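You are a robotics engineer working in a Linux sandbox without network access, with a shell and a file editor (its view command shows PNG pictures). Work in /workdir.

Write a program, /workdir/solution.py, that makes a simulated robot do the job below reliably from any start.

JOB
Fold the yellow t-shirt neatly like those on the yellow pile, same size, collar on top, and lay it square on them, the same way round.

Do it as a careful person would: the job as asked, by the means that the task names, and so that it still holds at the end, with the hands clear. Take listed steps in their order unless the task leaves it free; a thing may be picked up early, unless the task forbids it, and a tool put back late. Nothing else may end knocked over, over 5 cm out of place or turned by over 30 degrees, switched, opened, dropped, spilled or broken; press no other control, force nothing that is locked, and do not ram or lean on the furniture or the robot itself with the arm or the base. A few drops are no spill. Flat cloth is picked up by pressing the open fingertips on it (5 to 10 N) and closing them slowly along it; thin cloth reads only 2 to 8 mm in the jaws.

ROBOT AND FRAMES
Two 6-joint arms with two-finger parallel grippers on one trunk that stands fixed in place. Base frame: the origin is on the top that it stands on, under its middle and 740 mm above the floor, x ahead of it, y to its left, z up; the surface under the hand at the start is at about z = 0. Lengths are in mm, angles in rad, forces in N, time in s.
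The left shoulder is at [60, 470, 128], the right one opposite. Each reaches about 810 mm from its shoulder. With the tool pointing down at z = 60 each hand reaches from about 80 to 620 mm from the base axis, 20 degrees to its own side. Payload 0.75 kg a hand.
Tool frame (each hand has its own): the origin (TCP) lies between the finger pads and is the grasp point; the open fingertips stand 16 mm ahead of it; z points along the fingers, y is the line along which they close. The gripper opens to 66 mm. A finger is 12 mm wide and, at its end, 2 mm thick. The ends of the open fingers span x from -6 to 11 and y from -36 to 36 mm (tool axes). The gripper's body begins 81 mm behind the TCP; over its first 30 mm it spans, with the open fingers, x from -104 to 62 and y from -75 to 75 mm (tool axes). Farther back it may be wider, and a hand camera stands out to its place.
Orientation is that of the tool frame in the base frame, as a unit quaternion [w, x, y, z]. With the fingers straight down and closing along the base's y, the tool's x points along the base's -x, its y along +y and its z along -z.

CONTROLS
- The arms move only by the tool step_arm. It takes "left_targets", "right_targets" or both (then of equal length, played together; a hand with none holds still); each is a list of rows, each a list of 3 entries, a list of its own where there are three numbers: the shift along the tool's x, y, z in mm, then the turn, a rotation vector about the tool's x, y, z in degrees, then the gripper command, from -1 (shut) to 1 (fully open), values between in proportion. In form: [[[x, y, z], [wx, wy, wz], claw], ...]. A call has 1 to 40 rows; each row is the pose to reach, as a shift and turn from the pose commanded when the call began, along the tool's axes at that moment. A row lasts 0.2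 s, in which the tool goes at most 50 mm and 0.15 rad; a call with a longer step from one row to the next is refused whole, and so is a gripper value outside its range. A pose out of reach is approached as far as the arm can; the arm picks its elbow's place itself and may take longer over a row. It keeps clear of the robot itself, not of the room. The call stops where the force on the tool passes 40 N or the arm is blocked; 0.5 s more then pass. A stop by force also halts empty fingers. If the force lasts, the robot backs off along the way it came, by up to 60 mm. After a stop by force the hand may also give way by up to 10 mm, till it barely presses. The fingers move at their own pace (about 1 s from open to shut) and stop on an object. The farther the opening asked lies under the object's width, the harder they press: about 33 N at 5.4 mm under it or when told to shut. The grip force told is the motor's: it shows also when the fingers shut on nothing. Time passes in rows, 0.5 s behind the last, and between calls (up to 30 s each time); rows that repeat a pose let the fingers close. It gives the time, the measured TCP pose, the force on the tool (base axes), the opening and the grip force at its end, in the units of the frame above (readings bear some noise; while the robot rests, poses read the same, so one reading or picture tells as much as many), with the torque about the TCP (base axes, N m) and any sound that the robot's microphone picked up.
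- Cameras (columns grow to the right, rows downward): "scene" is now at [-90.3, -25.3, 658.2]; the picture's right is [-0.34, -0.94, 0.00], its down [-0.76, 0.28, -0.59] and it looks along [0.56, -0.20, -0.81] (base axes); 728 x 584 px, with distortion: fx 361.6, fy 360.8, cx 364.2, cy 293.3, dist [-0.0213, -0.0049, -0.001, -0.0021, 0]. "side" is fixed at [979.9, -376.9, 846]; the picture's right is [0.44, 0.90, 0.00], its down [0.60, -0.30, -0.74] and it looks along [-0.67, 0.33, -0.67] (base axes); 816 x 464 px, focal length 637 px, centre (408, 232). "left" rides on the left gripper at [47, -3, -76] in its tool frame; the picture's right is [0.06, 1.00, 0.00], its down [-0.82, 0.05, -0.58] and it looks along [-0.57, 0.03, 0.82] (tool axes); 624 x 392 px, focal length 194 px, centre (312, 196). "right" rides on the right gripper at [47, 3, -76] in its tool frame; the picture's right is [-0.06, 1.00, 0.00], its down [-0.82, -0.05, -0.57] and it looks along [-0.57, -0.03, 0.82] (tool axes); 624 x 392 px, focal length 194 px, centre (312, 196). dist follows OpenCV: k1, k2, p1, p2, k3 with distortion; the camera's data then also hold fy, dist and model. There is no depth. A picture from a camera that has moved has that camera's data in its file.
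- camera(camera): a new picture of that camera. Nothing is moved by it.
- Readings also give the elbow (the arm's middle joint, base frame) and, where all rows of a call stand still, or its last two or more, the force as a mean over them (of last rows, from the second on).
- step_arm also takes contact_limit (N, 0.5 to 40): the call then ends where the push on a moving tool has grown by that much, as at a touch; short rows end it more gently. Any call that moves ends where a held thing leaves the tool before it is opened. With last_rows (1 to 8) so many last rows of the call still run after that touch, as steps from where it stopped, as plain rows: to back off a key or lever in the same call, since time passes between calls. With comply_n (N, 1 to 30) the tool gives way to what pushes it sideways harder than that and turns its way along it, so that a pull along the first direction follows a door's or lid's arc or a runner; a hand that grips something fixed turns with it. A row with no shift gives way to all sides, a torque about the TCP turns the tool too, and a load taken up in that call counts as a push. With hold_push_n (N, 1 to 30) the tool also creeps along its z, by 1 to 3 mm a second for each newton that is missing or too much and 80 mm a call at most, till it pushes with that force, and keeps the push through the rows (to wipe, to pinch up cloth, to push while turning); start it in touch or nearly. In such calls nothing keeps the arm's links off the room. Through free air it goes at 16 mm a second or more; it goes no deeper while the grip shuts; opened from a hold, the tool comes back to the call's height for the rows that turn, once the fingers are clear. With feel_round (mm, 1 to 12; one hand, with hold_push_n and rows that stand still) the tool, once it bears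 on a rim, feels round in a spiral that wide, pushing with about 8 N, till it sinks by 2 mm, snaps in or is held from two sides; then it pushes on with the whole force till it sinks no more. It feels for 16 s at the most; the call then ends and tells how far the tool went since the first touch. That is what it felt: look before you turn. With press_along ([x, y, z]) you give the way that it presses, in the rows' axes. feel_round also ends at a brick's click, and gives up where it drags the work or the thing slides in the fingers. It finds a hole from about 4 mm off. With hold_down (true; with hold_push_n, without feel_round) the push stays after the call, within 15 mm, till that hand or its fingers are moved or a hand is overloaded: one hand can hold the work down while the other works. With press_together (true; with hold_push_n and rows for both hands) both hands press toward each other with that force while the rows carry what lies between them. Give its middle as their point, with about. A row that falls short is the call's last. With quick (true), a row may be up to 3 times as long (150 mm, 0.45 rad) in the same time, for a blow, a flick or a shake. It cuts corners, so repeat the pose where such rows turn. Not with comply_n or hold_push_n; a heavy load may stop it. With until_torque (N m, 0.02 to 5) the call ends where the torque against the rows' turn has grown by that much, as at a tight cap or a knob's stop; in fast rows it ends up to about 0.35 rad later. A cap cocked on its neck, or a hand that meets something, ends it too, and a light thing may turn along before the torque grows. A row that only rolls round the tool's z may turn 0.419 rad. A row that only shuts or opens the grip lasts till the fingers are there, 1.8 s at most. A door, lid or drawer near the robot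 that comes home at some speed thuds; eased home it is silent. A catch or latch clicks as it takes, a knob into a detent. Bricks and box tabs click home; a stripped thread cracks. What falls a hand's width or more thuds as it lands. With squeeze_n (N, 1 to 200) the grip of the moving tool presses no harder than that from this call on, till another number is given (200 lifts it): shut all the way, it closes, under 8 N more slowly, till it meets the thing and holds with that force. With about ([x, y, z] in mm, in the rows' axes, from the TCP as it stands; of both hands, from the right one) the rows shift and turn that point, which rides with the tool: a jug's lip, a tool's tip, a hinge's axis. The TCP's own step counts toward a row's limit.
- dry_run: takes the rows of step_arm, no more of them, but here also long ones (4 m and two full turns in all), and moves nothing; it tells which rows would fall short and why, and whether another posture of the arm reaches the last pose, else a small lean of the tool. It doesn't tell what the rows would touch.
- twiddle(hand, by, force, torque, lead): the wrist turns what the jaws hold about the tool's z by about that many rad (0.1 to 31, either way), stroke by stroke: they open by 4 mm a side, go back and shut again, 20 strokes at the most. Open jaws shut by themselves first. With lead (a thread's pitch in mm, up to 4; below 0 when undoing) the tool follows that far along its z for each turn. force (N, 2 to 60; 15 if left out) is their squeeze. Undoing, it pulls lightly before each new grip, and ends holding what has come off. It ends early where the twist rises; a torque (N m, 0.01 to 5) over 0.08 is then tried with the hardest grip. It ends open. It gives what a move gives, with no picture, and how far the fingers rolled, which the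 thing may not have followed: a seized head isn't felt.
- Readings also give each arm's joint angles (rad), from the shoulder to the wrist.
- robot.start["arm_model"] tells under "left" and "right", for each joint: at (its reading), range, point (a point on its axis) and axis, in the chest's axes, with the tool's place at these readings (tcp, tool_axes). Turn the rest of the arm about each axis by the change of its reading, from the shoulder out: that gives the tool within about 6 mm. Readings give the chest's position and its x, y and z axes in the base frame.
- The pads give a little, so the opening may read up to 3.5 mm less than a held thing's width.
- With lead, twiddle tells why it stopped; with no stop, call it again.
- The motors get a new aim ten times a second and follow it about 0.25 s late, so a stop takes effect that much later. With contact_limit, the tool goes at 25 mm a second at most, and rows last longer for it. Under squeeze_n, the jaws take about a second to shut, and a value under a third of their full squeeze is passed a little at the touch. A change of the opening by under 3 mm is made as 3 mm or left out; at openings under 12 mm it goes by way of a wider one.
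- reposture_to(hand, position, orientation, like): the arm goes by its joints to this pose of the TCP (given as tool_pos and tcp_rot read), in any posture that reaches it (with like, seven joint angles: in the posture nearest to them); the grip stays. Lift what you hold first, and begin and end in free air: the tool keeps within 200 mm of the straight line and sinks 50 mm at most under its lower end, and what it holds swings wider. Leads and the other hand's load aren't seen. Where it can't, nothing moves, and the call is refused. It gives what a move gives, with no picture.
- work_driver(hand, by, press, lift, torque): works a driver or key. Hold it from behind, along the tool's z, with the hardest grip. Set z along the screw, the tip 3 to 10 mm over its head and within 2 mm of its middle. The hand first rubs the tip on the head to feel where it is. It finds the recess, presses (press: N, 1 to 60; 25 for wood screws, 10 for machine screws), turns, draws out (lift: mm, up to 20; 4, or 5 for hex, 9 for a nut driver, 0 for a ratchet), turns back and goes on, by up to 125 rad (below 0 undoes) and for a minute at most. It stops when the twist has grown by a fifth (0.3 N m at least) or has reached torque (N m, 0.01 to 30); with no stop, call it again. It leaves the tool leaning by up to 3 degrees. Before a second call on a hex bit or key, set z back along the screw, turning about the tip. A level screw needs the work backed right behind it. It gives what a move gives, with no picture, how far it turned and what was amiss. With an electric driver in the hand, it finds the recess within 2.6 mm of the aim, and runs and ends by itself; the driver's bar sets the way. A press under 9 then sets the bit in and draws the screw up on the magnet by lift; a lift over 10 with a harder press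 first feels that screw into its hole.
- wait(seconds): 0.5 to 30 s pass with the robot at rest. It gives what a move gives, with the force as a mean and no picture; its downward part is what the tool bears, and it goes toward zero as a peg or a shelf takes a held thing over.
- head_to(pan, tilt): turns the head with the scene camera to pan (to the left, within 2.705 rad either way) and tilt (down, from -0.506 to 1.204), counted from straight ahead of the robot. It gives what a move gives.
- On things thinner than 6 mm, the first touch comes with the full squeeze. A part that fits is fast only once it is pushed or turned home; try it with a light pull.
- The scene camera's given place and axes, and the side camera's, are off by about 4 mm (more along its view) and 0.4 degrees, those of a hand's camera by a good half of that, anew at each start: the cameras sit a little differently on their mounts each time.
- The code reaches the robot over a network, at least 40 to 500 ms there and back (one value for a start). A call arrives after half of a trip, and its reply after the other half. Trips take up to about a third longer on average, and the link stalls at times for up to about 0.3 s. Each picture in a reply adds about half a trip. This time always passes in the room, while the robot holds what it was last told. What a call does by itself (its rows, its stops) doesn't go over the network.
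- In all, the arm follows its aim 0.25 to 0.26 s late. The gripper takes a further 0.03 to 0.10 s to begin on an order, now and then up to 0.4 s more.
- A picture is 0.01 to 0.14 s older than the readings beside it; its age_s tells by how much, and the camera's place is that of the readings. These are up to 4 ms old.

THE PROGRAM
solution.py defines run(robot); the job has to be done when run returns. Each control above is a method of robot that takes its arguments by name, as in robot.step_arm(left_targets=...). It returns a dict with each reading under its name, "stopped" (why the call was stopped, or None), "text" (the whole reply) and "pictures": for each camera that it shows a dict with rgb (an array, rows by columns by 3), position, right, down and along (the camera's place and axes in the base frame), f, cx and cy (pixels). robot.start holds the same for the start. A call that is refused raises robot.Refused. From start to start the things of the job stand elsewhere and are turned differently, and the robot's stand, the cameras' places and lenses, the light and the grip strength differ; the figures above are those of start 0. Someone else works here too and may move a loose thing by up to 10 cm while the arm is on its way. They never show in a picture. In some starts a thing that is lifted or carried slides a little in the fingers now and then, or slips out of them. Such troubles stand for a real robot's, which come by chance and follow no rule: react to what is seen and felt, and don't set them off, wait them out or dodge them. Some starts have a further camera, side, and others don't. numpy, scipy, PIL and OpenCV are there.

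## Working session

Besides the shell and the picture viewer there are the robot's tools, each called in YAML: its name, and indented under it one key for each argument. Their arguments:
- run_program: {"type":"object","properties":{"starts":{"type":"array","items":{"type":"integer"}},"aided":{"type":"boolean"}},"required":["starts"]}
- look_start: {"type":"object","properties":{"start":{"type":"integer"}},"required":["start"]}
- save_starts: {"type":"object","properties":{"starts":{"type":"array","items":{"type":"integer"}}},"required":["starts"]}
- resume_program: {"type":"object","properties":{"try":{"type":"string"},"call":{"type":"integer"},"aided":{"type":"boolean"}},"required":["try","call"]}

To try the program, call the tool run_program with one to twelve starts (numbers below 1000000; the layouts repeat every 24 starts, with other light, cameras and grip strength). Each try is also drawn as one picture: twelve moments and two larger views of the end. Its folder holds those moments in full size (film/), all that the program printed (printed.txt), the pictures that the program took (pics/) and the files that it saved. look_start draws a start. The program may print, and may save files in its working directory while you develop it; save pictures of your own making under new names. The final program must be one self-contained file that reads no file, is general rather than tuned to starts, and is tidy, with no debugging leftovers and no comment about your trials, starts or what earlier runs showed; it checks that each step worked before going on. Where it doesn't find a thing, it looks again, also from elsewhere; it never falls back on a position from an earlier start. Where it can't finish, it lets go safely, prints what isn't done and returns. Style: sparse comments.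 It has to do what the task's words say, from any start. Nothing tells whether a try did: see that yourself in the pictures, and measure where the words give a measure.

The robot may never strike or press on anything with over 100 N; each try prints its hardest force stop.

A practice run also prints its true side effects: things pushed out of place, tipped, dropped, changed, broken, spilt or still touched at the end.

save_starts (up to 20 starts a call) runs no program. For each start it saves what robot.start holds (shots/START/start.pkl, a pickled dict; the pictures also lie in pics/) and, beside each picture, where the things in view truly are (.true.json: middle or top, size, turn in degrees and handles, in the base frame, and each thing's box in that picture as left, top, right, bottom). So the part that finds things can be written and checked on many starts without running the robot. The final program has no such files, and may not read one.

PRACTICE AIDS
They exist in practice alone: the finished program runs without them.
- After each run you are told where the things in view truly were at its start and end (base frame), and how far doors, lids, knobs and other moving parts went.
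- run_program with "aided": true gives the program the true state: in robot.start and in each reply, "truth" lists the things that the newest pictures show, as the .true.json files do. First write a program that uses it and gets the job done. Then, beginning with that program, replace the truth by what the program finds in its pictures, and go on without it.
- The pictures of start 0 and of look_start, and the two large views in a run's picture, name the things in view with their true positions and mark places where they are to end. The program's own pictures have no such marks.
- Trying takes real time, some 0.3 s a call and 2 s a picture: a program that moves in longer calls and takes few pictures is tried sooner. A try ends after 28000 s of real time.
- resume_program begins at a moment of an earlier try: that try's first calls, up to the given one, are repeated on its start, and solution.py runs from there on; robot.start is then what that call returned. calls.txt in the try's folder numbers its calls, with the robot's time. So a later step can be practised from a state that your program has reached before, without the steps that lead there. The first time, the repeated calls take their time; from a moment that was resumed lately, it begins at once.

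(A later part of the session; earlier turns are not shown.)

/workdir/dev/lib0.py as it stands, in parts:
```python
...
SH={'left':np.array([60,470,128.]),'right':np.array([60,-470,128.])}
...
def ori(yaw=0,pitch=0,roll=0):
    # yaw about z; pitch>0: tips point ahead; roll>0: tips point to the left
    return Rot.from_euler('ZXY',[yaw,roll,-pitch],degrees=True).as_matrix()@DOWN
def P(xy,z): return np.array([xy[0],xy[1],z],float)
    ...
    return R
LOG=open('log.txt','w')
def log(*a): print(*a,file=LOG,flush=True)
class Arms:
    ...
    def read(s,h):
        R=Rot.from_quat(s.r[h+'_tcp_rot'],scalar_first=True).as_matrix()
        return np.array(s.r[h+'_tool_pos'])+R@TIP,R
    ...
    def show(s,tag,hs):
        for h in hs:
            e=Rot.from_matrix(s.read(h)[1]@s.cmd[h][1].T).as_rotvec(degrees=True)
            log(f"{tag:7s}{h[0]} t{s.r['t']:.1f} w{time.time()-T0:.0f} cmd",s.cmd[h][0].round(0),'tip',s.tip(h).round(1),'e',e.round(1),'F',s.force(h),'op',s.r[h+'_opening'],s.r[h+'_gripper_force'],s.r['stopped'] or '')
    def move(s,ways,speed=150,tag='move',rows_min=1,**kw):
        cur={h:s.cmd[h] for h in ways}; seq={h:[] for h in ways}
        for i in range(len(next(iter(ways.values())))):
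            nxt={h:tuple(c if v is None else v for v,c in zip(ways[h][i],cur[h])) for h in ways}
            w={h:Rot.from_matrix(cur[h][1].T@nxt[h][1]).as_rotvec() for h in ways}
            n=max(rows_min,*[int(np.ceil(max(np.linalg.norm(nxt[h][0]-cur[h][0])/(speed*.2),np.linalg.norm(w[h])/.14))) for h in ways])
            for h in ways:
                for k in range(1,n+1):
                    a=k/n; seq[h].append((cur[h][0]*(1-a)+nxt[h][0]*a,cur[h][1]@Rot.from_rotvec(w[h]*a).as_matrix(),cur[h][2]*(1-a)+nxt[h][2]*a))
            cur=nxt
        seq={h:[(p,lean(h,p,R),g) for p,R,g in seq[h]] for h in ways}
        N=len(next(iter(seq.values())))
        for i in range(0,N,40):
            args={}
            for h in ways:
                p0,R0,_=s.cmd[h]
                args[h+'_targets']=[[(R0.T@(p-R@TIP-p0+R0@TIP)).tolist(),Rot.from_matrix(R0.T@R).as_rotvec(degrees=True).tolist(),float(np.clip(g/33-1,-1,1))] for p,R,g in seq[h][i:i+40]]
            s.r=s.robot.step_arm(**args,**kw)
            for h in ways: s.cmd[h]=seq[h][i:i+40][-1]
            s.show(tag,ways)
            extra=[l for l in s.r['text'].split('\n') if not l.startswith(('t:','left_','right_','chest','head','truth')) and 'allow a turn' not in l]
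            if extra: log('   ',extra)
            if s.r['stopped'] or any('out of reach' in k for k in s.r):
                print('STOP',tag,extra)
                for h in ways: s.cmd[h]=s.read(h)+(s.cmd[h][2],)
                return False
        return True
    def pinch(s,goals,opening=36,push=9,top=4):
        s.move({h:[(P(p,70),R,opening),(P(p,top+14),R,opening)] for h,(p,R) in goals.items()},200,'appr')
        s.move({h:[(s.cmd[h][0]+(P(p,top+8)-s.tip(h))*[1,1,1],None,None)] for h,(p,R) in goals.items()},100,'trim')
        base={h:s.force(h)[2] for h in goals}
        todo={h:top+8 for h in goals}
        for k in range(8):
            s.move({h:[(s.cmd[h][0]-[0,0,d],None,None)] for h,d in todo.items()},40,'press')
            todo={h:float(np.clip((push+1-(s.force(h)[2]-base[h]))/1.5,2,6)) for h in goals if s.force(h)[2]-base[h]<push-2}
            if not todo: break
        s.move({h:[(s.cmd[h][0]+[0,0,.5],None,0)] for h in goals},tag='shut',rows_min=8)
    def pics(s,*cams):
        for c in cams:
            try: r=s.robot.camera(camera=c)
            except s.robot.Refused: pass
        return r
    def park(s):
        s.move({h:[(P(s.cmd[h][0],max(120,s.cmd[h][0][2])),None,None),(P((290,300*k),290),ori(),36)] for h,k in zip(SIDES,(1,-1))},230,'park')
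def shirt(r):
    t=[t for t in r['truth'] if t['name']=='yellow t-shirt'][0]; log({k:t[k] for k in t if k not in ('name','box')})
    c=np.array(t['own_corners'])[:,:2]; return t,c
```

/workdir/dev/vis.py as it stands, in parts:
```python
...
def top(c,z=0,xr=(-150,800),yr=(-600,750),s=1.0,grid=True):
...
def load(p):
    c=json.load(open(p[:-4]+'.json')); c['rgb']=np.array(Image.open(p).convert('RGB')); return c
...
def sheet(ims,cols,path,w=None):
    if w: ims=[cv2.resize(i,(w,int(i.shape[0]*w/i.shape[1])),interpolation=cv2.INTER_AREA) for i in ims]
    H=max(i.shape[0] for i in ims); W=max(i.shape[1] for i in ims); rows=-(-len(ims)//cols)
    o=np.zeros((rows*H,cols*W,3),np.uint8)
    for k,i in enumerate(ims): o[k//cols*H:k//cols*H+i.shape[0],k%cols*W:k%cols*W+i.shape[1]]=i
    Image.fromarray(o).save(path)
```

run_program:
  starts: [3]
  aided: true

```text
start 3: the program ran to its end; ended at 30 s after 23 calls; force stops 0; side effects: none; picture: runs/004_start3/film.png
truly, at the start (base frame, mm): yellow t-shirt middle [372.0, -66.0, 2.0], its own corners (two of the hem, then the upper outer ends) [[160.0, 125.0, 2.0], [124.0, -206.0, 2.0], [458.0, -329.0, 3.0], [514.0, 173.0, 3.0]], the middle of its top edge [574.0, -88.0, 2.0], 100% lying open; folded yellow t-shirt middle [213.0, 255.0, 31.0], turned -98.0 degrees; folded yellow t-shirt middle [222.0, 239.0, 10.0], turned -100.0 degrees; wooden chest middle [324.0, -455.0, 39.0], turned -90.0 degrees; wooden foot middle [239.0, -510.0, 17.0], turned -90.0 degrees; wooden pelvis middle [325.0, -560.0, 27.0], turned -90.0 degrees
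truly, at the end (base frame, mm): yellow t-shirt middle [378.0, -26.0, 5.0], its own corners (two of the hem, then the upper outer ends) [[159.0, 86.0, 2.0], [134.0, -139.0, 2.0], [471.0, -261.0, 2.0], [465.0, -14.0, 1.0]], the middle of its top edge [581.0, -17.0, 2.0], 81% lying open; folded yellow t-shirt middle [213.0, 255.0, 31.0], turned -98.0 degrees; folded yellow t-shirt middle [222.0, 239.0, 10.0], turned -100.0 degrees; wooden chest middle [324.0, -455.0, 39.0], turned -90.0 degrees; wooden foot middle [239.0, -510.0, 17.0], turned -90.0 degrees; wooden pelvis middle [325.0, -560.0, 27.0], turned -90.0 degrees; wooden foot middle [239.0, -570.0, 17.0], turned -90.0 degrees
```

```bash
cd /workdir; ls runs/004*/ runs/004*/pics/*.png | xargs -n1 basename | xargs; cat runs/004*/log.txt | cut -c1-260
```

```text
000_left.png 000_right.png 000_scene.png 000_side.png 010_left.png 011_right.png 013_scene.png 014_side.png 016_scene.png 017_side.png 019_scene.png 020_side.png 025_side.png 026_scene.png : calls.txt film film.png log.txt pics printed.txt solution.py
{'centre': [372.0, -66.0, 2.0], 'corners': [[160.0, 125.0, 2.0], [124.0, -206.0, 2.0], [458.0, -329.0, 3.0], [514.0, 173.0, 3.0]], 'top_z': 8.0, 'own_corners': [[160.0, 125.0, 2.0], [124.0, -206.0, 2.0], [458.0, -329.0, 3.0], [514.0, 173.0, 3.0]], 'lies_open':
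appr   l t4.2 w3 cmd [525.  15.  18.] tip [523.6  14.4  26.1] e [-0.6 -0.   0. ] F [ 4.3 -4.5  4.7] op 35.7 0.1 
appr   r t4.2 w3 cmd [192.  52.  18.] tip [196.2  52.7  23.7] e [ 0.2 -0.6 -0. ] F [1.8 3.5 4.9] op 36.1 0.0 
trim   l t5.1 w5 cmd [527.  15.   4.] tip [524.7  13.5  12. ] e [-0.7  0.1 -0.1] F [ 2.6 -4.6  4.9] op 35.7 0.0 
trim   r t5.1 w5 cmd [189.  50.   6.] tip [192.9  52.5  10.6] e [ 0.2 -0.5 -0. ] F [1.7 4.  5.5] op 36.1 0.0 
press  l t6.2 w10 cmd [527.  15.  -8.] tip [526.2  12.7   5.4] e [-0.8 -0.4 -0.1] F [ 0.  -0.9  8.1] op 35.7 0.0 
press  r t6.2 w10 cmd [189.  50.  -6.] tip [192.5  52.2   1.2] e [ 0.3 -0.6 -0. ] F [2.7 7.6 9.3] op 36.1 0.0 
press  l t7.1 w15 cmd [527.  15. -13.] tip [527.2  12.2   5.4] e [-0.8 -0.8 -0.3] F [-4.6  3.7  9.8] op 35.7 0.3 
press  r t7.1 w15 cmd [189.  50. -10.] tip [192.8  53.    1.2] e [ 0.6 -0.7 -0. ] F [ 1.8  8.  15.3] op 36.5 0.7 
press  l t8.0 w20 cmd [527.  15. -16.] tip [528.5  11.5   5.1] e [-1.  -1.  -0.4] F [-7.1  7.7 12.3] op 35.7 0.3 
shut   l t12.1 w45 cmd [527.  15. -16.] tip [530.9  11.    4.5] e [-1.2 -1.2 -0.3] F [ 2.7 -6.1 11.9] op 2.7 32.9 
shut   r t12.1 w45 cmd [189.  50.  -9.] tip [193.2  53.2   1.3] e [ 0.6 -0.7 -0.4] F [-0.5 -4.5  9.1] op 3.0 32.9 
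lift   l t15.7 w76 cmd [520. -75. 173.] tip [518.  -75.4 143.5] e [2.3 1.9 0.3] F [-0.8 -0.1 -6. ] op 2.7 32.8 
lift   r t15.7 w76 cmd [178. -37. 173.] tip [180.4 -35.  161.6] e [-1.4 -0.4 -0.4] F [ 5.  17.3  2.4] op 3.0 32.9 
lay    l t18.6 w102 cmd [529.  -1.  60.] tip [525.7  -2.9  65.3] e [-0.6 -0.2 -0.3] F [ 0.3 -1.9  3.4] op 2.7 33.1 
lay    r t18.6 w102 cmd [186.  37.  60.] tip [190.6  32.8  61. ] e [-0.7 -0.5 -0.4] F [ -3.7 -18.4  -1. ] op 3.0 33.3 
lay    l t21.0 w127 cmd [535.  54.   4.] tip [531.   44.5   6.6] e [-0.7 -0.2 -0.6] F [ 11.6 -17.8   4.8] op 2.7 32.5 
lay    r t21.0 w127 cmd [192.  92.   4.] tip [198.2  89.3   6.9] e [-0.2 -0.7 -0.5] F [ -4.6 -26.3   1.1] op 3.0 33.0 
open   l t23.3 w153 cmd [536.  66.   4.] tip [534.5  58.5   6.2] e [-0.5  0.1 -0.4] F [ 12.  -18.2   3.3] op 23.9 1.2 
open   r t23.3 w153 cmd [193. 104.   4.] tip [197.6 101.3   5.5] e [-0.8 -0.5 -0.3] F [ -2.7 -16.5   0.9] op 24.3 0.4 
free   l t25.0 w163 cmd [539.  89.  70.] tip [533.5  90.2  46.8] e [ 1.4  1.8 -0.3] F [-2.5  1.3 -7.6] op 23.6 0.2 
free   r t25.0 w163 cmd [196. 127.  70.] tip [199.1 124.   44.4] e [-2.5 -0.  -0.1] F [ 0.4  1.3 -7. ] op 24.3 0.1 
park   l t28.9 w165 cmd [290. 300. 290.] tip [291.8 300.  288.9] e [-0.   0.3  0.1] F [ 6.5 -5.9  4. ] op 35.7 0.0 
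park   r t28.9 w165 cmd [ 290. -300.  290.] tip [ 289.5 -300.5  284.1] e [-0.2  0.9 -0.1] F [ 0.4  1.3 -6.1] op 36.5 0.0 
{'centre': [378.0, -26.0, 5.0], 'corners': [[172.0, 128.0, 18.0], [134.0, -139.0, 2.0], [471.0, -261.0, 2.0], [576.0, 73.0, 3.0]], 'top_z': 23.0, 'own_corners': [[159.0, 86.0, 2.0], [134.0, -139.0, 2.0], [471.0, -261.0, 2.0], [465.0, -14.0, 1.0]], 'lies_open':
```

```bash
cd /workdir/dev && cat > sh.py <<'EOF'
# usage: sh.py run cols width names...   (name: 010_left raw; t026 top view; c013 scene crop)
import sys,glob
from vis import *
d=sorted(glob.glob(f'/workdir/runs/{sys.argv[1]}*'))[0]+'/pics/'
ims=[]
for n in sys.argv[4:]:
    if n[0]=='t': im=top(load(d+f'{int(n[1:]):03d}_scene.png'),6,xr=(40,640),yr=(-400,400))
    elif n[0]=='p': im=top(load(d+f'{int(n[1:]):03d}_scene.png'),50,xr=(50,530),yr=(80,720))
    elif n[0]=='c': im=cv2.resize(load(d+f'{int(n[1:]):03d}_scene.png')['rgb'][120:450,150:590],None,fx=2,fy=2,interpolation=cv2.INTER_CUBIC)
    else: im=load(glob.glob(d+f'{int(n):03d}_*.png')[0])['rgb']
    cv2.putText(im,n,(5,im.shape[0]-8),0,.7,(255,0,255),2); ims.append(im)
sheet(ims,int(sys.argv[2]),'/workdir/tmp/a.png',w=int(sys.argv[3]))
EOF
python3 sh.py 004 3 620 10 11 14 17 20 25 c13 c19 t26
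```

```text
(no output)
```

View /workdir/tmp/a.png

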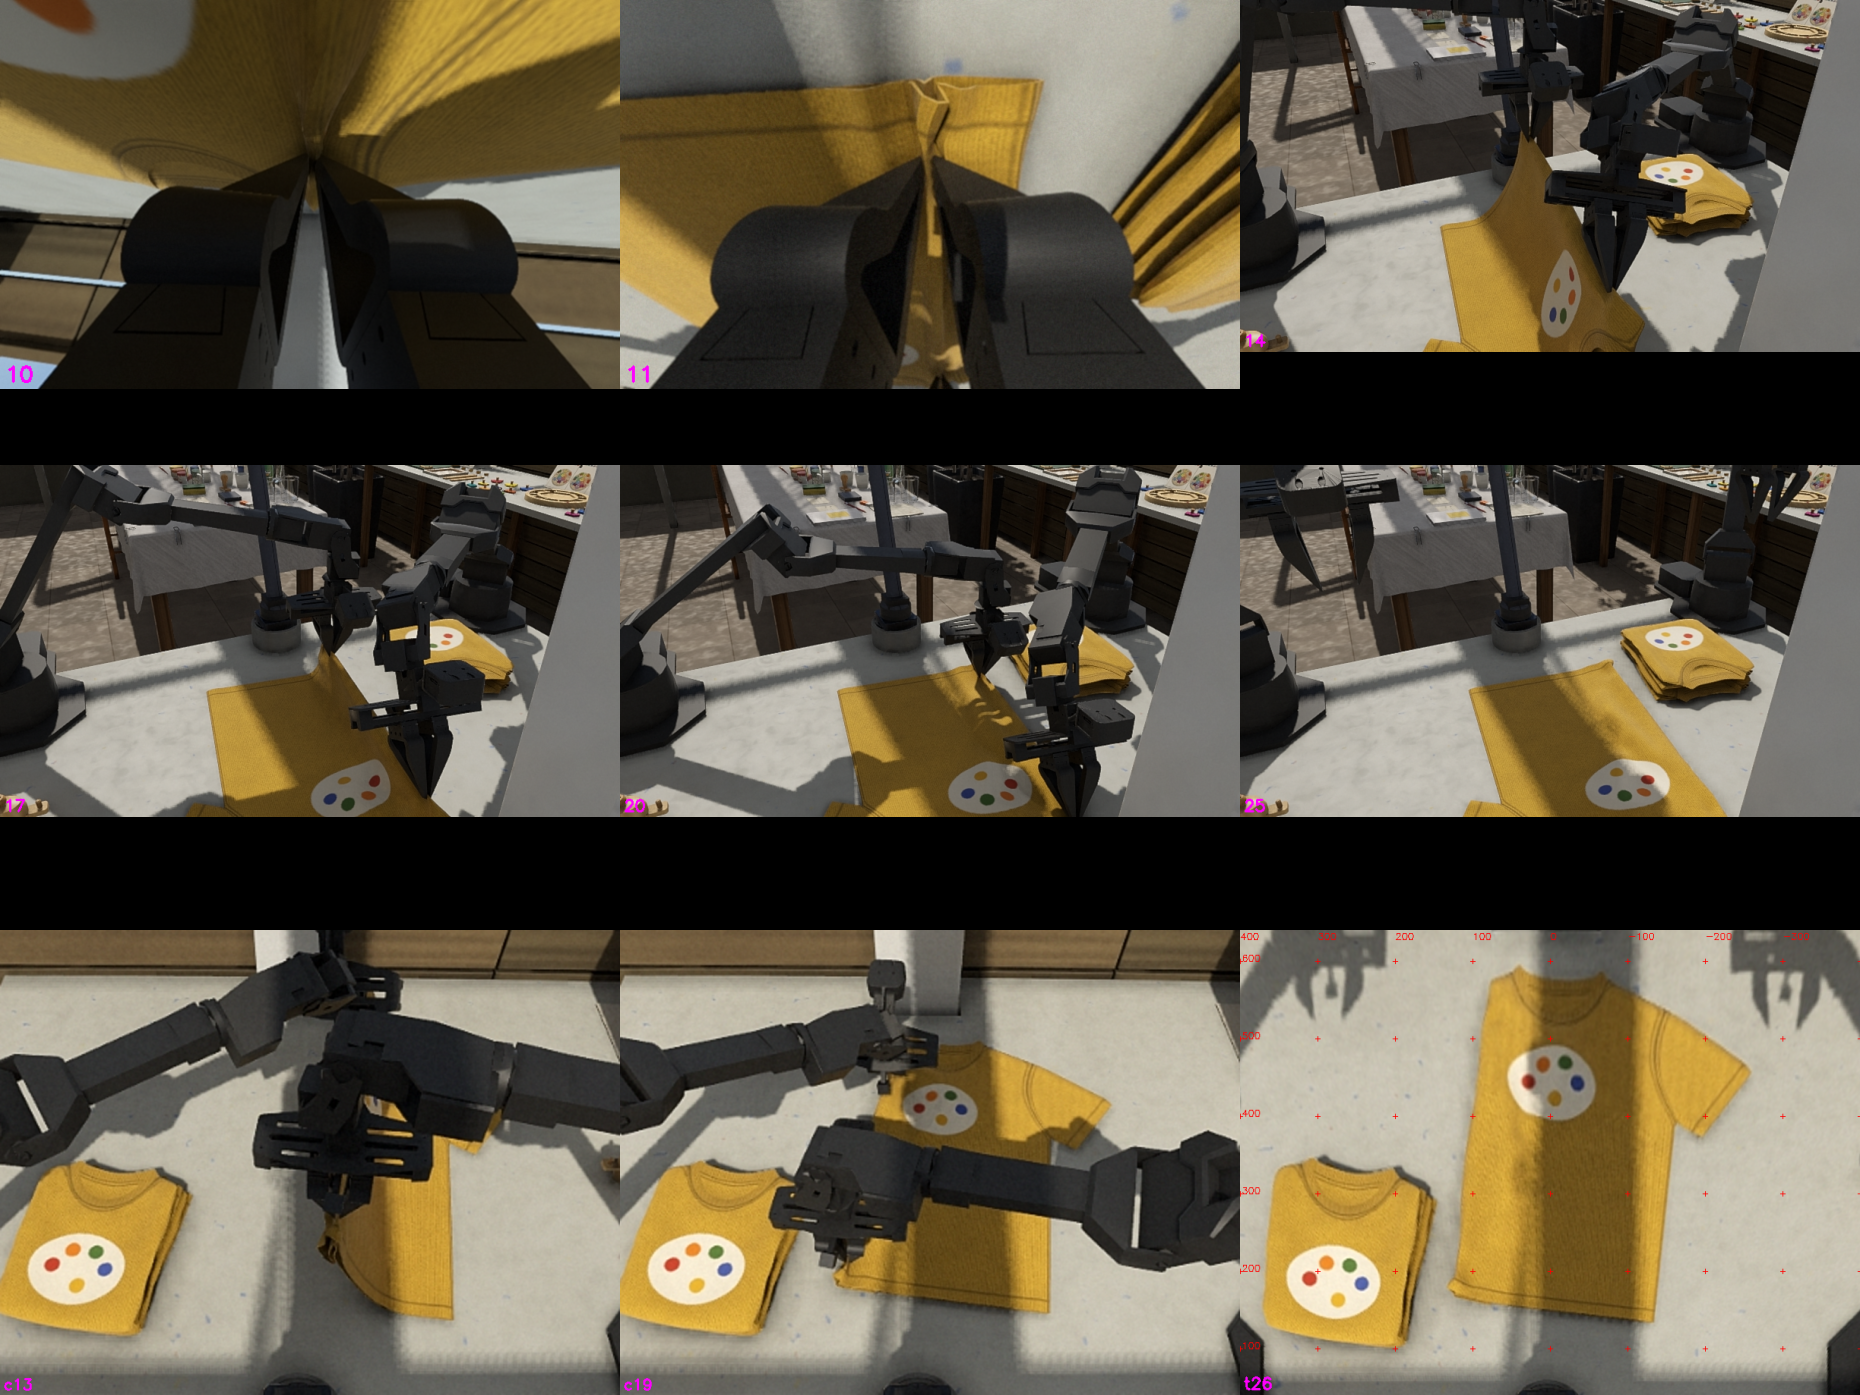

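```bash
cd /workdir && cat >> dev/lib0.py <<'EOF'
LOCAL=np.array([[0,166.5],[0,-166.5],[346,-252],[346,252],[435,0]])
def frame(t,use):
    W=np.array(t['own_corners']+[t['neck']])[:,:2]; a=LOCAL[use]; b=W[use]
    A_=a-a.mean(0); B=b-b.mean(0); th=np.arctan2((A_[:,0]*B[:,1]-A_[:,1]*B[:,0]).sum(),(A_*B).sum())
    M=np.array([[np.cos(th),-np.sin(th)],[np.sin(th),np.cos(th)]]); o=b.mean(0)-M@a.mean(0)
    log('local',((W-o)@M).round().tolist(),'top',t['top_z'])
    return o,M[:,0]
EOF
cat > dev/e3.py <<'EOF'
def side_fold(A,o,u,k,half=97,H=205,drag=50):
    v=np.array([-u[1],u[0]])*k; yaw=np.degrees(np.arctan2(u[1],u[0]))
    far,near=SIDES if k>0 else SIDES[::-1]
    g={far:(o+u*375+v*half,ori(yaw,25)),near:(o+u*30+v*half,ori(yaw,0))}
    A.pinch(g,opening=44,push=11); A.pics(far,near)
    st={far:u*6,near:-u*6}
    A.move({h:[(P(p+st[h]*.5-v*10,35),R,None),(P(p+st[h]-v*150,H+8),R,None)] for h,(p,R) in g.items()},110,'lift')
    A.pics(near,'side')
    A.move({h:[(P(p+st[h]+v*(drag-70),55),R,None)] for h,(p,R) in g.items()},90,'lay')
    A.pics(near,'side')
    A.move({h:[(P(p+st[h]+v*drag,4),R,None)] for h,(p,R) in g.items()},90,'lay')
    A.pics(near,'side')
    A.move({h:[(P(p+st[h]+v*(drag+12),4),R,24)] for h,(p,R) in g.items()},90,'open',rows_min=5)
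    A.move({h:[(P(p+st[h]+v*(drag+35),25),R,24),(P(p+st[h]+v*(drag+35),70),R,24)] for h,(p,R) in g.items()},90,'free')
    A.park(); return A.pics('side','scene')
def run(robot):
    A=Arms(robot)
    t,c=shirt(A.pics('scene')); o,u=frame(t,[1,2,4])
    r=side_fold(A,o,u,-1,drag=30); t,c=shirt(r)
EOF
cat dev/lib0.py dev/e3.py > solution.py; tail -3 runs/004*/calls.txt
```

```text
21 28.9 s step_arm
22 29.1 s camera
23 29.3 s camera
```

resume_program:
  try: "004_start3"
  call: 21
  aided: true

```text
start 3: the program ran to its end; ended at 64 s after 23 calls; force stops 0; side effects: none; picture: runs/005_start3/film.png
truly, at the start (base frame, mm): yellow t-shirt middle [372.0, -66.0, 2.0], its own corners (two of the hem, then the upper outer ends) [[160.0, 125.0, 2.0], [124.0, -206.0, 2.0], [458.0, -329.0, 3.0], [514.0, 173.0, 3.0]], the middle of its top edge [574.0, -88.0, 2.0], 100% lying open; folded yellow t-shirt middle [213.0, 255.0, 31.0], turned -98.0 degrees; folded yellow t-shirt middle [222.0, 239.0, 10.0], turned -100.0 degrees; wooden chest middle [324.0, -455.0, 39.0], turned -90.0 degrees; wooden foot middle [239.0, -510.0, 17.0], turned -90.0 degrees; wooden pelvis middle [325.0, -560.0, 27.0], turned -90.0 degrees
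truly, at the end (base frame, mm): yellow t-shirt middle [376.0, -48.0, 6.0], its own corners (two of the hem, then the upper outer ends) [[158.0, 74.0, 2.0], [151.0, -109.0, 2.0], [495.0, -37.0, 8.0], [465.0, -27.0, 1.0]], the middle of its top edge [574.0, -71.0, 2.0], 64% lying open; folded yellow t-shirt middle [213.0, 255.0, 31.0], turned -98.0 degrees; folded yellow t-shirt middle [222.0, 239.0, 10.0], turned -100.0 degrees; wooden chest middle [324.0, -455.0, 39.0], turned -90.0 degrees; wooden foot middle [239.0, -510.0, 17.0], turned -90.0 degrees; wooden pelvis middle [325.0, -560.0, 27.0], turned -90.0 degrees; wooden foot middle [239.0, -570.0, 17.0], turned -90.0 degrees
```

```bash
cd /workdir; ls runs/005*/pics/*.png | xargs -n1 basename | xargs; cat runs/005*/log.txt | cut -c1-300 | grep -v "^press"
```

```text
027_scene.png 036_right.png 037_left.png 039_left.png 040_side.png 043_left.png 044_side.png 046_left.png 047_side.png 052_side.png 053_scene.png
{'centre': [378.0, -26.0, 5.0], 'corners': [[172.0, 128.0, 18.0], [134.0, -139.0, 2.0], [471.0, -261.0, 2.0], [576.0, 73.0, 3.0]], 'top_z': 23.0, 'own_corners': [[159.0, 86.0, 2.0], [134.0, -139.0, 2.0], [471.0, -261.0, 2.0], [465.0, -14.0, 1.0]], 'lies_open': 0.81, 'neck': [581.0, -17.0, 2.0]}
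local [[3.0, 61.0], [0.0, -165.0], [348.0, -253.0], [317.0, -8.0], [433.0, 0.0]] top 23.0
appr   r t32.7 w156 cmd [ 514. -108.   18.] tip [ 520.4 -103.6   34.4] e [ 0.9 -1.  -0. ] F [3.1 2.5 4.7] op 42.6 0.0 
appr   l t32.7 w156 cmd [170. -74.  18.] tip [171.1 -75.3  26.3] e [-0.6 -0.8 -0.1] F [ 1.1 -4.9  5. ] op 44.8 0.0 
trim   r t33.8 w158 cmd [ 507. -112.   -4.] tip [ 513.4 -110.5    8.5] e [ 0.6 -0.8 -0.1] F [4.6 4.7 4.5] op 42.6 0.1 
trim   l t33.8 w158 cmd [169. -73.   4.] tip [171.1 -74.9  11. ] e [-0.6 -0.8 -0.2] F [ 1.1 -5.2  5.3] op 44.8 0.3 
shut   r t45.3 w264 cmd [ 507. -112.  -22.] tip [ 519.1 -107.3    7.8] e [ 1.5 -2.9  0.4] F [ 6.7  5.2 14.4] op 4.6 5.5 
shut   l t45.3 w264 cmd [169. -73. -13.] tip [172.3 -78.    2.4] e [-1.7 -1.3 -0.3] F [ 2.1 -8.8 13.8] op 4.6 7.3 
lift   r t49.5 w303 cmd [534.  41. 213.] tip [532.7  44.1 196.2] e [-1.9  0.7  0.2] F [ 7.3 11.8  0.5] op 4.6 4.0 
lift   l t49.5 w303 cmd [179.  76. 213.] tip [179.4  74.4 205.9] e [ 0.8 -0.8  0. ] F [  5.8 -17.3   4.1] op 4.6 6.1 
lay    r t53.2 w328 cmd [524. -69.  55.] tip [525.7 -62.6  70.7] e [ 0.6 -1.4  0.3] F [-7.5 -6.8  1.1] op 4.6 3.4 
lay    l t53.2 w328 cmd [168. -34.  55.] tip [171.5 -30.6  58.5] e [ 0.2 -0.9  0. ] F [-2.3 19.3 -1.7] op 4.6 6.7 
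lay    r t55.6 w345 cmd [ 517. -138.    4.] tip [ 518.7 -129.6    9.5] e [-0.  -0.4  0.5] F [11.2 13.9  2.4] op 4.6 3.9 
lay    l t55.6 w345 cmd [ 161. -103.    4.] tip [ 165.5 -100.     9.3] e [-0.1 -1.   0. ] F [-3.4 29.  -1.6] op 4.6 5.8 
open   r t57.9 w363 cmd [ 515. -150.    4.] tip [ 518.  -142.8    8.9] e [ 0.1 -0.5  0.1] F [12.2 13.1  1.2] op 24.3 1.4 
open   l t57.9 w363 cmd [ 160. -115.    4.] tip [ 162.2 -113.3    6.8] e [ 0.4 -0.6  0.2] F [-2.1 19.4  1.3] op 23.9 0.0 
free   r t59.6 w373 cmd [ 513. -173.   70.] tip [ 512.3 -174.3   61.5] e [-1.1  0.7 -0. ] F [-1.4 -0.5 -6.6] op 23.9 0.1 
free   l t59.6 w373 cmd [ 158. -138.   70.] tip [ 158.4 -136.5   48.2] e [ 2.1 -0.4 -0. ] F [  4.1 -17.9  -3.5] op 23.9 0.0 
park   l t63.4 w377 cmd [290. 300. 290.] tip [289.1 297.6 285.6] e [-0.1  0.8 -0.1] F [-0.1 -0.2 -8.2] op 36.9 0.1 
park   r t63.4 w377 cmd [ 290. -300.  290.] tip [ 292.9 -298.5  291.8] e [-0.2 -0.3  0.1] F [ 2.9  4.6 -1.8] op 36.1 0.1 
{'centre': [376.0, -48.0, 6.0], 'corners': [[162.0, 97.0, 5.0], [143.0, -142.0, 12.0], [554.0, -168.0, 12.0], [567.0, 26.0, 20.0]], 'top_z': 23.0, 'own_corners': [[158.0, 74.0, 2.0], [151.0, -109.0, 2.0], [495.0, -37.0, 8.0], [465.0, -27.0, 1.0]], 'lies_open': 0.64, 'neck': [574.0, -71.0, 2.0]}
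```

```bash
cd /workdir/dev && python3 sh.py 005 3 560 36 37 39 43 46 44 47 52 t53
```

```text
(no output)
```

View /workdir/tmp/a.png

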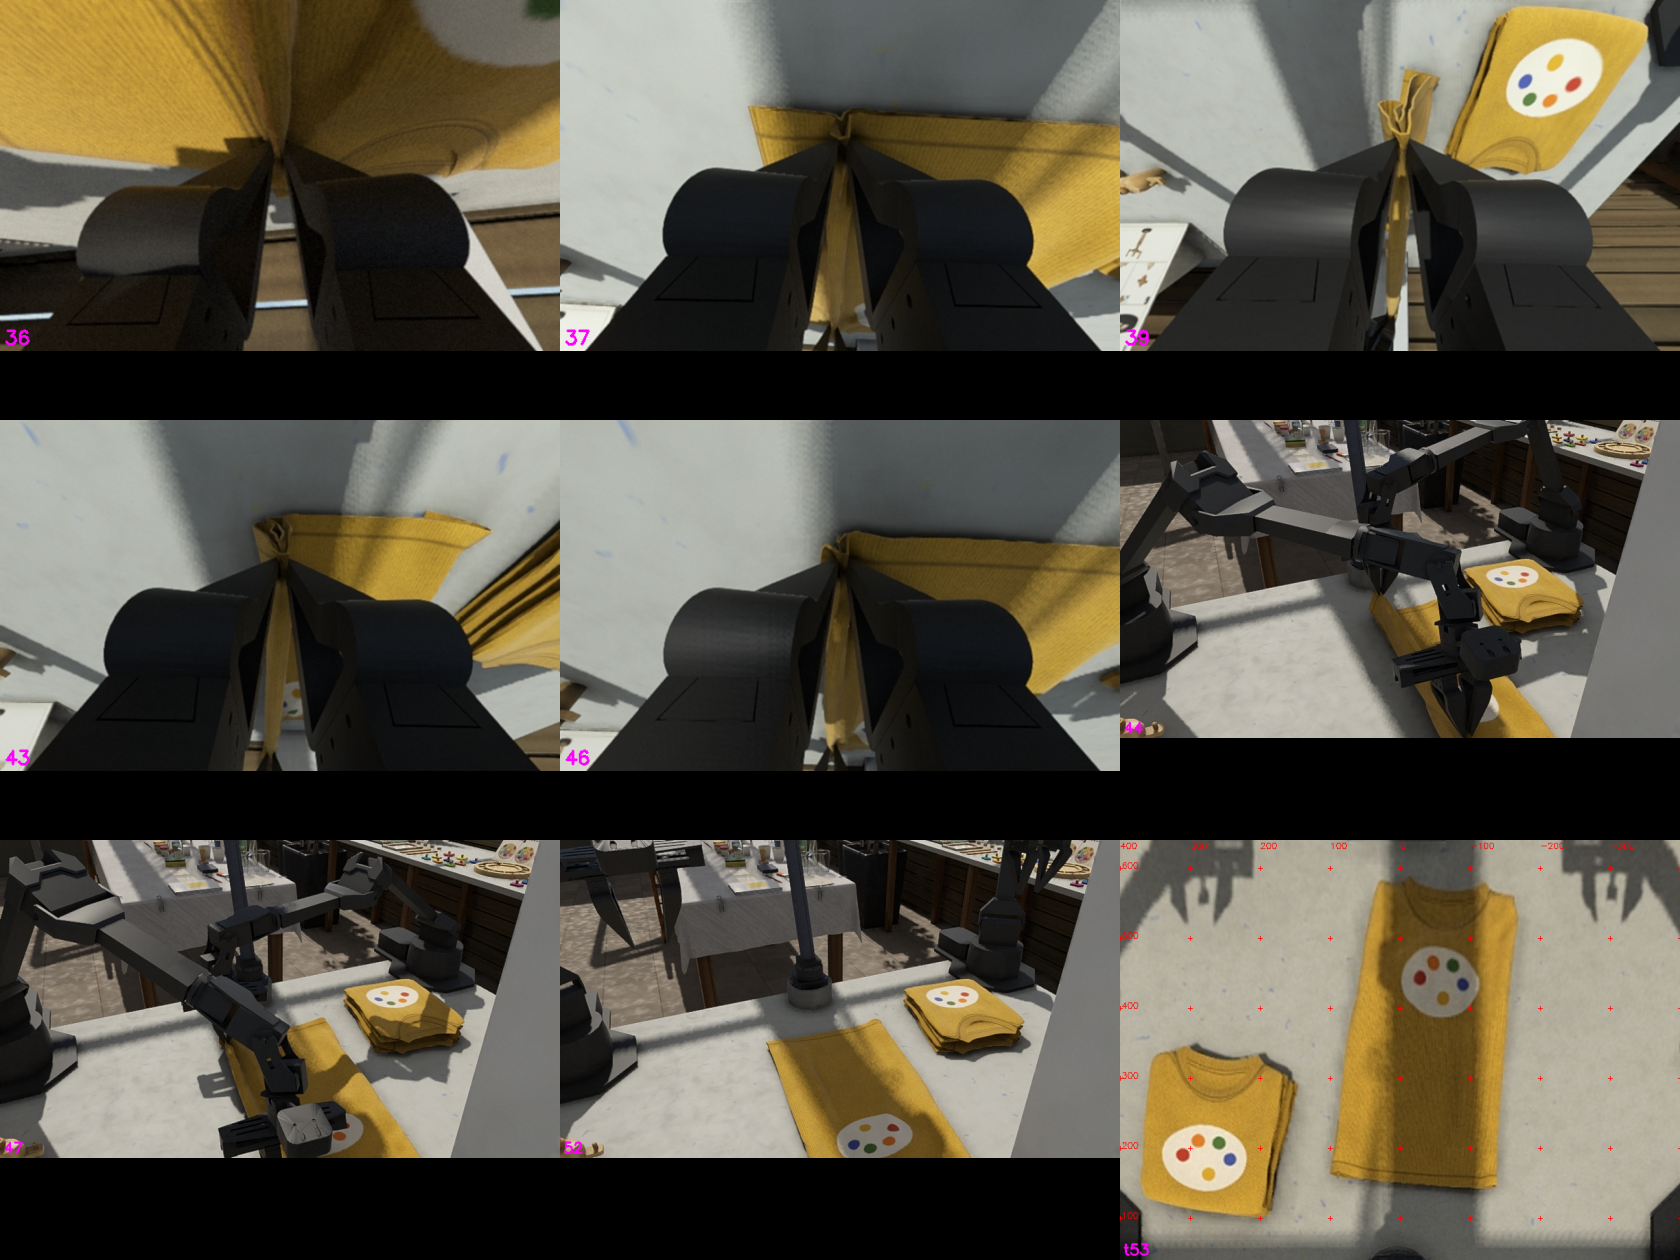

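```bash
cd /workdir && python3 - <<'EOF'
s=open('dev/lib0.py').read()
s=s.replace("LOG=open","""def ik(h,p,R):
    w=p-R[:,2]*216-SH[h]; a=np.arctan2(w[1],w[0]); r=np.hypot(*w[:2]); d=min(np.hypot(r,w[2]),605.8)
    el=np.arccos(np.clip((d*d-305.94**2-300**2)/(2*305.94*300),-1,1))
    sh=np.arctan2(r,w[2])-np.arctan2(300*np.sin(el),305.94+300*np.cos(el))
    M=Rot.from_euler('ZY',[a,sh+el]).inv()*Rot.from_matrix(R)
    return np.r_[a,sh,el,M.as_euler('ZYZ')]
import json
Q=open('q.txt','w')
LOG=open""")
s=s.replace("    def move(s,ways","""        for t in s.r.get('truth',[]):
            if t['name']=='yellow t-shirt' and tag not in ('press','trim'): log('      T',np.array(t['own_corners']+[t['neck']]).astype(int).tolist(),t['top_z'])
    def move(s,ways""")
s=s.replace("            s.show(tag,ways)","""            s.show(tag,ways)
            for h in ways: print(json.dumps([tag,h,[ik(h,p,R).tolist() for p,R,g in seq[h][i:i+40]],ik(h,*s.read(h)).tolist(),s.r[h+'_joint angles']]),file=Q,flush=True)""")
s=s.replace("push=9,top=4):","push=9,top=4,rows=8):").replace("tag='shut',rows_min=8)","tag='shut',rows_min=rows)").replace("s.cmd[h][0]+[0,0,.5],None,0)","None,None,0)")
open('dev/lib0.py','w').write(s)
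EOF
cat > dev/e4.py <<'EOF'
def side_fold(A,o,u,k,half=88,drag=40,rows=1):
    v=np.array([-u[1],u[0]])*k; yaw=np.degrees(np.arctan2(u[1],u[0]))
    far,near=SIDES if k>0 else SIDES[::-1]
    g={far:(o+u*375+v*half,ori(yaw,28)),near:(o+u*30+v*half,ori(yaw,0))}
    A.pinch(g,opening=36,push=9,rows=rows); A.pics(near)
    st={far:u*3,near:-u*3}
    def go(tag,pts,speed=90,g_=None,**kw):
        A.move({h:[(P(p+st[h]+v*w[2*(h==near)],w[2*(h==near)+1]),R,g_) for w in pts] for h,(p,R) in g.items()},speed,tag,**kw)
    go('lift',[(-10,45,-10,45),(-125,195,-100,135)],120)
    A.pics(near)
    go('lay',[(-120,160,-95,100),(drag-110,100,drag-110,55)])
    go('lay',[(drag-55,45,drag-55,28)])
    go('lay',[(drag,8,drag,8)])
    A.pics(near)
    go('open',[(drag,8,drag,8)],g_=20)
    A.pics(near)
    go('free',[(drag+15,80,drag+15,80)])
    A.park(); return A.pics('side','scene')
def run(robot):
    A=Arms(robot); robot.head_to(pan=0.0,tilt=1.0)
    t,c=shirt(robot.start); o,u=frame(t,[0,1,2,3,4])
    r=side_fold(A,o,u,1,drag=70,rows=1); t,c=shirt(r); o,u=frame(t,[1,2,4])
    r=side_fold(A,o,u,-1,drag=0,rows=2); t,c=shirt(r)
EOF
cat dev/lib0.py dev/e4.py > solution.py
```

```text
(no output)
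```

run_program:
  starts: [1]
  aided: true

```text
start 1: the program ran to its end; ended at 60 s after 38 calls; force stops 0; side effects: none; picture: runs/006_start1/film.png
truly, at the start (base frame, mm): yellow t-shirt middle [373.0, -88.0, 2.0], its own corners (two of the hem, then the upper outer ends) [[146.0, 84.0, 2.0], [137.0, -248.0, 2.0], [481.0, -343.0, 3.0], [494.0, 161.0, 3.0]], the middle of its top edge [576.0, -93.0, 2.0], 100% lying open; folded yellow t-shirt middle [249.0, 242.0, 31.0], turned -76.0 degrees; folded yellow t-shirt middle [263.0, 243.0, 10.0], turned -79.0 degrees; wooden chest middle [324.0, -455.0, 39.0], turned -90.0 degrees; wooden foot middle [239.0, -510.0, 17.0], turned -90.0 degrees
truly, at the end (base frame, mm): yellow t-shirt middle [378.0, -21.0, 7.0], its own corners (two of the hem, then the upper outer ends) [[149.0, 35.0, 2.0], [148.0, -46.0, 2.0], [496.0, -20.0, 5.0], [490.0, -81.0, 1.0]], the middle of its top edge [574.0, -33.0, 2.0], 52% lying open; folded yellow t-shirt middle [249.0, 242.0, 31.0], turned -76.0 degrees; folded yellow t-shirt middle [263.0, 243.0, 10.0], turned -79.0 degrees; wooden chest middle [324.0, -455.0, 39.0], turned -90.0 degrees; wooden foot middle [239.0, -510.0, 17.0], turned -90.0 degrees; wooden pelvis middle [325.0, -560.0, 27.0], turned -90.0 degrees; wooden foot middle [239.0, -570.0, 17.0], turned -90.0 degrees
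```

```bash
cd /workdir; ls runs/006*/pics/*.png | xargs -n1 basename | xargs; cat runs/006*/log.txt | cut -c1-200 | grep -v "^press\|^{\|^park\|^trim" | sed 's/ e \[[^]]*\]//; s/  */ /g'
```

```text
000_left.png 000_right.png 000_scene.png 000_side.png 010_right.png 012_right.png 017_right.png 020_right.png 024_side.png 025_scene.png 033_left.png 035_left.png 040_left.png 042_left.png 046_side.png 047_scene.png
local [[0.0, 166.0], [-0.0, -166.0], [346.0, -252.0], [346.0, 252.0], [435.0, 0.0]] top 8.0
appr l t3.9 w3 cmd [519. -4. 18.] tip [514.7 -1.6 25.6] F [-16.8 22.5 0.5] op 36.0 0.1 
appr r t3.9 w3 cmd [174. 5. 18.] tip [176.5 6.2 23. ] F [1.4 2. 4.8] op 36.0 0.0 
 T [[146, 84, 2], [137, -248, 2], [481, -343, 3], [494, 161, 3], [576, -93, 2]] 8.0
shut l t13.2 w55 cmd [523. -6. -13.] tip [525.7 -9.7 6.4] F [-1.6 2.8 10.5] op 4.2 3.4 
shut r t13.2 w55 cmd [171. 4. -11.] tip [175.1 9.5 1.7] F [ 3.2 5. 13.5] op 3.2 29.1 
 T [[151, 62, 2], [132, -227, 2], [473, -336, 3], [505, 140, 3], [576, -90, 2]] 20.0
lift l t16.4 w73 cmd [ 518. -129. 195.] tip [ 517.9 -128.7 163.7] F [ 9.4 -16.6 -3.2] op 2.4 28.7 
lift r t16.4 w73 cmd [168. -95. 135.] tip [168.7 -92.5 128.5] F [ 4.1 13.4 -0.8] op 3.2 29.4 
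 T [[146, -86, 80], [140, -223, 3], [473, -337, 1], [491, -102, 8], [574, -145, 87]] 171.0
lay l t19.7 w94 cmd [521. -44. 100.] tip [519.8 -47.9 104. ] F [ 0.3 -1.8 2.3] op 2.4 28.9 
lay r t19.7 w94 cmd [170. -35. 55.] tip [172.7 -37.2 56.2] F [ -1.5 -12.9 0.6] op 3.2 28.9 
 T [[150, -32, 8], [143, -220, 2], [482, -331, 2], [490, -104, 1], [577, -93, 37]] 110.0
lay l t21.5 w110 cmd [522. 11. 45.] tip [521.4 8.1 49.5] F [-16.8 21. -2. ] op 2.4 28.8 
lay r t21.5 w110 cmd [171. 20. 28.] tip [172.8 19.5 28.3] F [ -2.6 -16.4 -1. ] op 3.2 29.1 
 T [[146, -2, 2], [139, -217, 2], [484, -312, 3], [485, -99, 1], [574, -60, 5]] 56.0
lay l t23.0 w124 cmd [523. 66. 8.] tip [522.1 57.1 8.2] F [ 12.8 -18.2 5.6] op 2.4 28.8 
lay r t23.0 w124 cmd [173. 75. 8.] tip [176.2 73.7 11. ] F [ -3.2 -20.8 0.6] op 3.2 28.9 
 T [[146, 41, 2], [135, -166, 2], [477, -271, 3], [486, -70, 1], [574, -21, 2]] 26.0
open l t25.1 w147 cmd [523. 66. 8.] tip [521.6 58.3 8.8] F [-8.3 9.6 0.4] op 20.4 0.1 
open r t25.1 w147 cmd [173. 75. 8.] tip [177.2 74.4 11.3] F [-1. -5.1 -0.2] op 20.4 0.1 
 T [[146, 41, 2], [135, -166, 2], [477, -270, 2], [486, -70, 1], [575, -22, 2]] 26.0
free l t27.2 w159 cmd [524. 81. 80.] tip [521. 82.1 55.2] F [-1.4 1.6 -8.8] op 20.4 0.0 
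free r t27.2 w159 cmd [173. 90. 80.] tip [174.7 92.6 78.4] F [1.8 7.3 3.8] op 20.4 0.0 
 T [[146, 41, 2], [135, -166, 2], [477, -270, 2], [486, -69, 1], [574, -21, 2]] 24.0
 T [[146, 41, 2], [135, -166, 2], [477, -270, 2], [486, -69, 1], [574, -21, 2]] 24.0
local [[2.0, 42.0], [1.0, -165.0], [347.0, -253.0], [347.0, -52.0], [433.0, -0.0]] top 24.0
appr r t34.7 w169 cmd [ 512. -106. 18.] tip [ 511.5 -104.4 23.2] F [2.9 1.4 4.7] op 36.2 0.0 
appr l t34.7 w169 cmd [168. -90. 18.] tip [171.9 -91.1 28.3] F [ 1.4 -4.8 5.2] op 37.0 0.0 
 T [[146, 41, 2], [135, -166, 2], [477, -270, 2], [486, -69, 1], [574, -21, 2]] 24.0
shut r t44.6 w247 cmd [ 513. -108. -5.] tip [ 515.4 -103.7 8.5] F [ 0.4 2.1 10.6] op 3.0 23.1 
shut l t44.6 w247 cmd [163. -89. -12.] tip [167.7 -94.1 1.5] F [ 2.4 -6.5 11.9] op 8.0 4.1 
 T [[147, 36, 2], [139, -151, 4], [485, -251, 5], [486, -76, 1], [575, -35, 2]] 23.0
lift r t47.7 w277 cmd [521. 19. 195.] tip [518.6 20.8 167.8] F [ 9.5 12.9 -1.4] op 2.8 22.9 
lift l t47.7 w277 cmd [169. 10. 135.] tip [170.9 7.3 122.5] F [ 5.9 -21.1 0.6] op 3.6 25.2 
 T [[150, 34, 2], [150, -4, 66], [495, -2, 15], [488, -78, 4], [577, 43, 89]] 176.0
lay r t50.0 w292 cmd [520. 4. 100.] tip [517.5 5.4 102. ] F [-13.2 -18.6 -3.5] op 2.8 23.1 
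lay l t50.0 w292 cmd [170. 20. 55.] tip [171.2 17.6 59.6] F [ 1.9 -5.8 4.2] op 3.6 25.6 
 T [[150, 35, 2], [149, -16, 14], [496, -18, 5], [488, -78, 4], [578, 1, 22]] 108.0
lay r t51.8 w306 cmd [518. -51. 45.] tip [514.2 -51.3 25.6] F [14.7 18.5 -2.3] op 2.8 22.9 
lay l t51.8 w306 cmd [167. -35. 28.] tip [171.4 -33.4 32. ] F [-2.7 21. -1.1] op 3.6 25.4 
 T [[149, 35, 2], [150, -38, 1], [496, -18, 4], [488, -78, 5], [574, -20, 2]] 44.0
lay r t53.3 w317 cmd [ 515. -106. 8.] tip [513.8 -99.5 9.9] F [ 9.1 13.6 4.6] op 2.8 22.4 
lay l t53.3 w317 cmd [165. -90. 8.] tip [171.2 -86.9 12. ] F [-4.1 27.5 -1.6] op 3.6 25.2 
 T [[149, 35, 2], [147, -45, 2], [496, -20, 5], [488, -81, 1], [574, -33, 2]] 25.0
open r t54.6 w327 cmd [ 515. -106. 8.] tip [ 516.2 -104.3 9.5] F [ 6.9 10.2 5. ] op 19.6 0.1 
open l t54.6 w327 cmd [165. -90. 8.] tip [170.7 -87.5 12.1] F [-4.3 21.3 0.8] op 19.6 0.2 
 T [[149, 35, 2], [148, -46, 2], [496, -20, 5], [491, -81, 1], [574, -31, 2]] 25.0
free r t56.5 w339 cmd [ 515. -121. 80.] tip [ 509.2 -122.5 59.5] F [-0.3 -0.3 -7.6] op 19.8 0.2 
free l t56.5 w339 cmd [ 164. -105. 80.] tip [ 168.2 -100.8 57.4] F [ 6.2 -27.1 0. ] op 19.6 0.1 
 T [[149, 35, 2], [148, -46, 2], [496, -20, 5], [490, -81, 1], [574, -33, 2]] 24.0
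 T [[149, 35, 2], [148, -46, 2], [496, -20, 5], [490, -81, 1], [574, -33, 2]] 24.0
```

```bash
cd /workdir/dev && python3 sh.py 006 3 520 10 12 17 33 35 40 t25 t47 46
```

```text
(no output)
```

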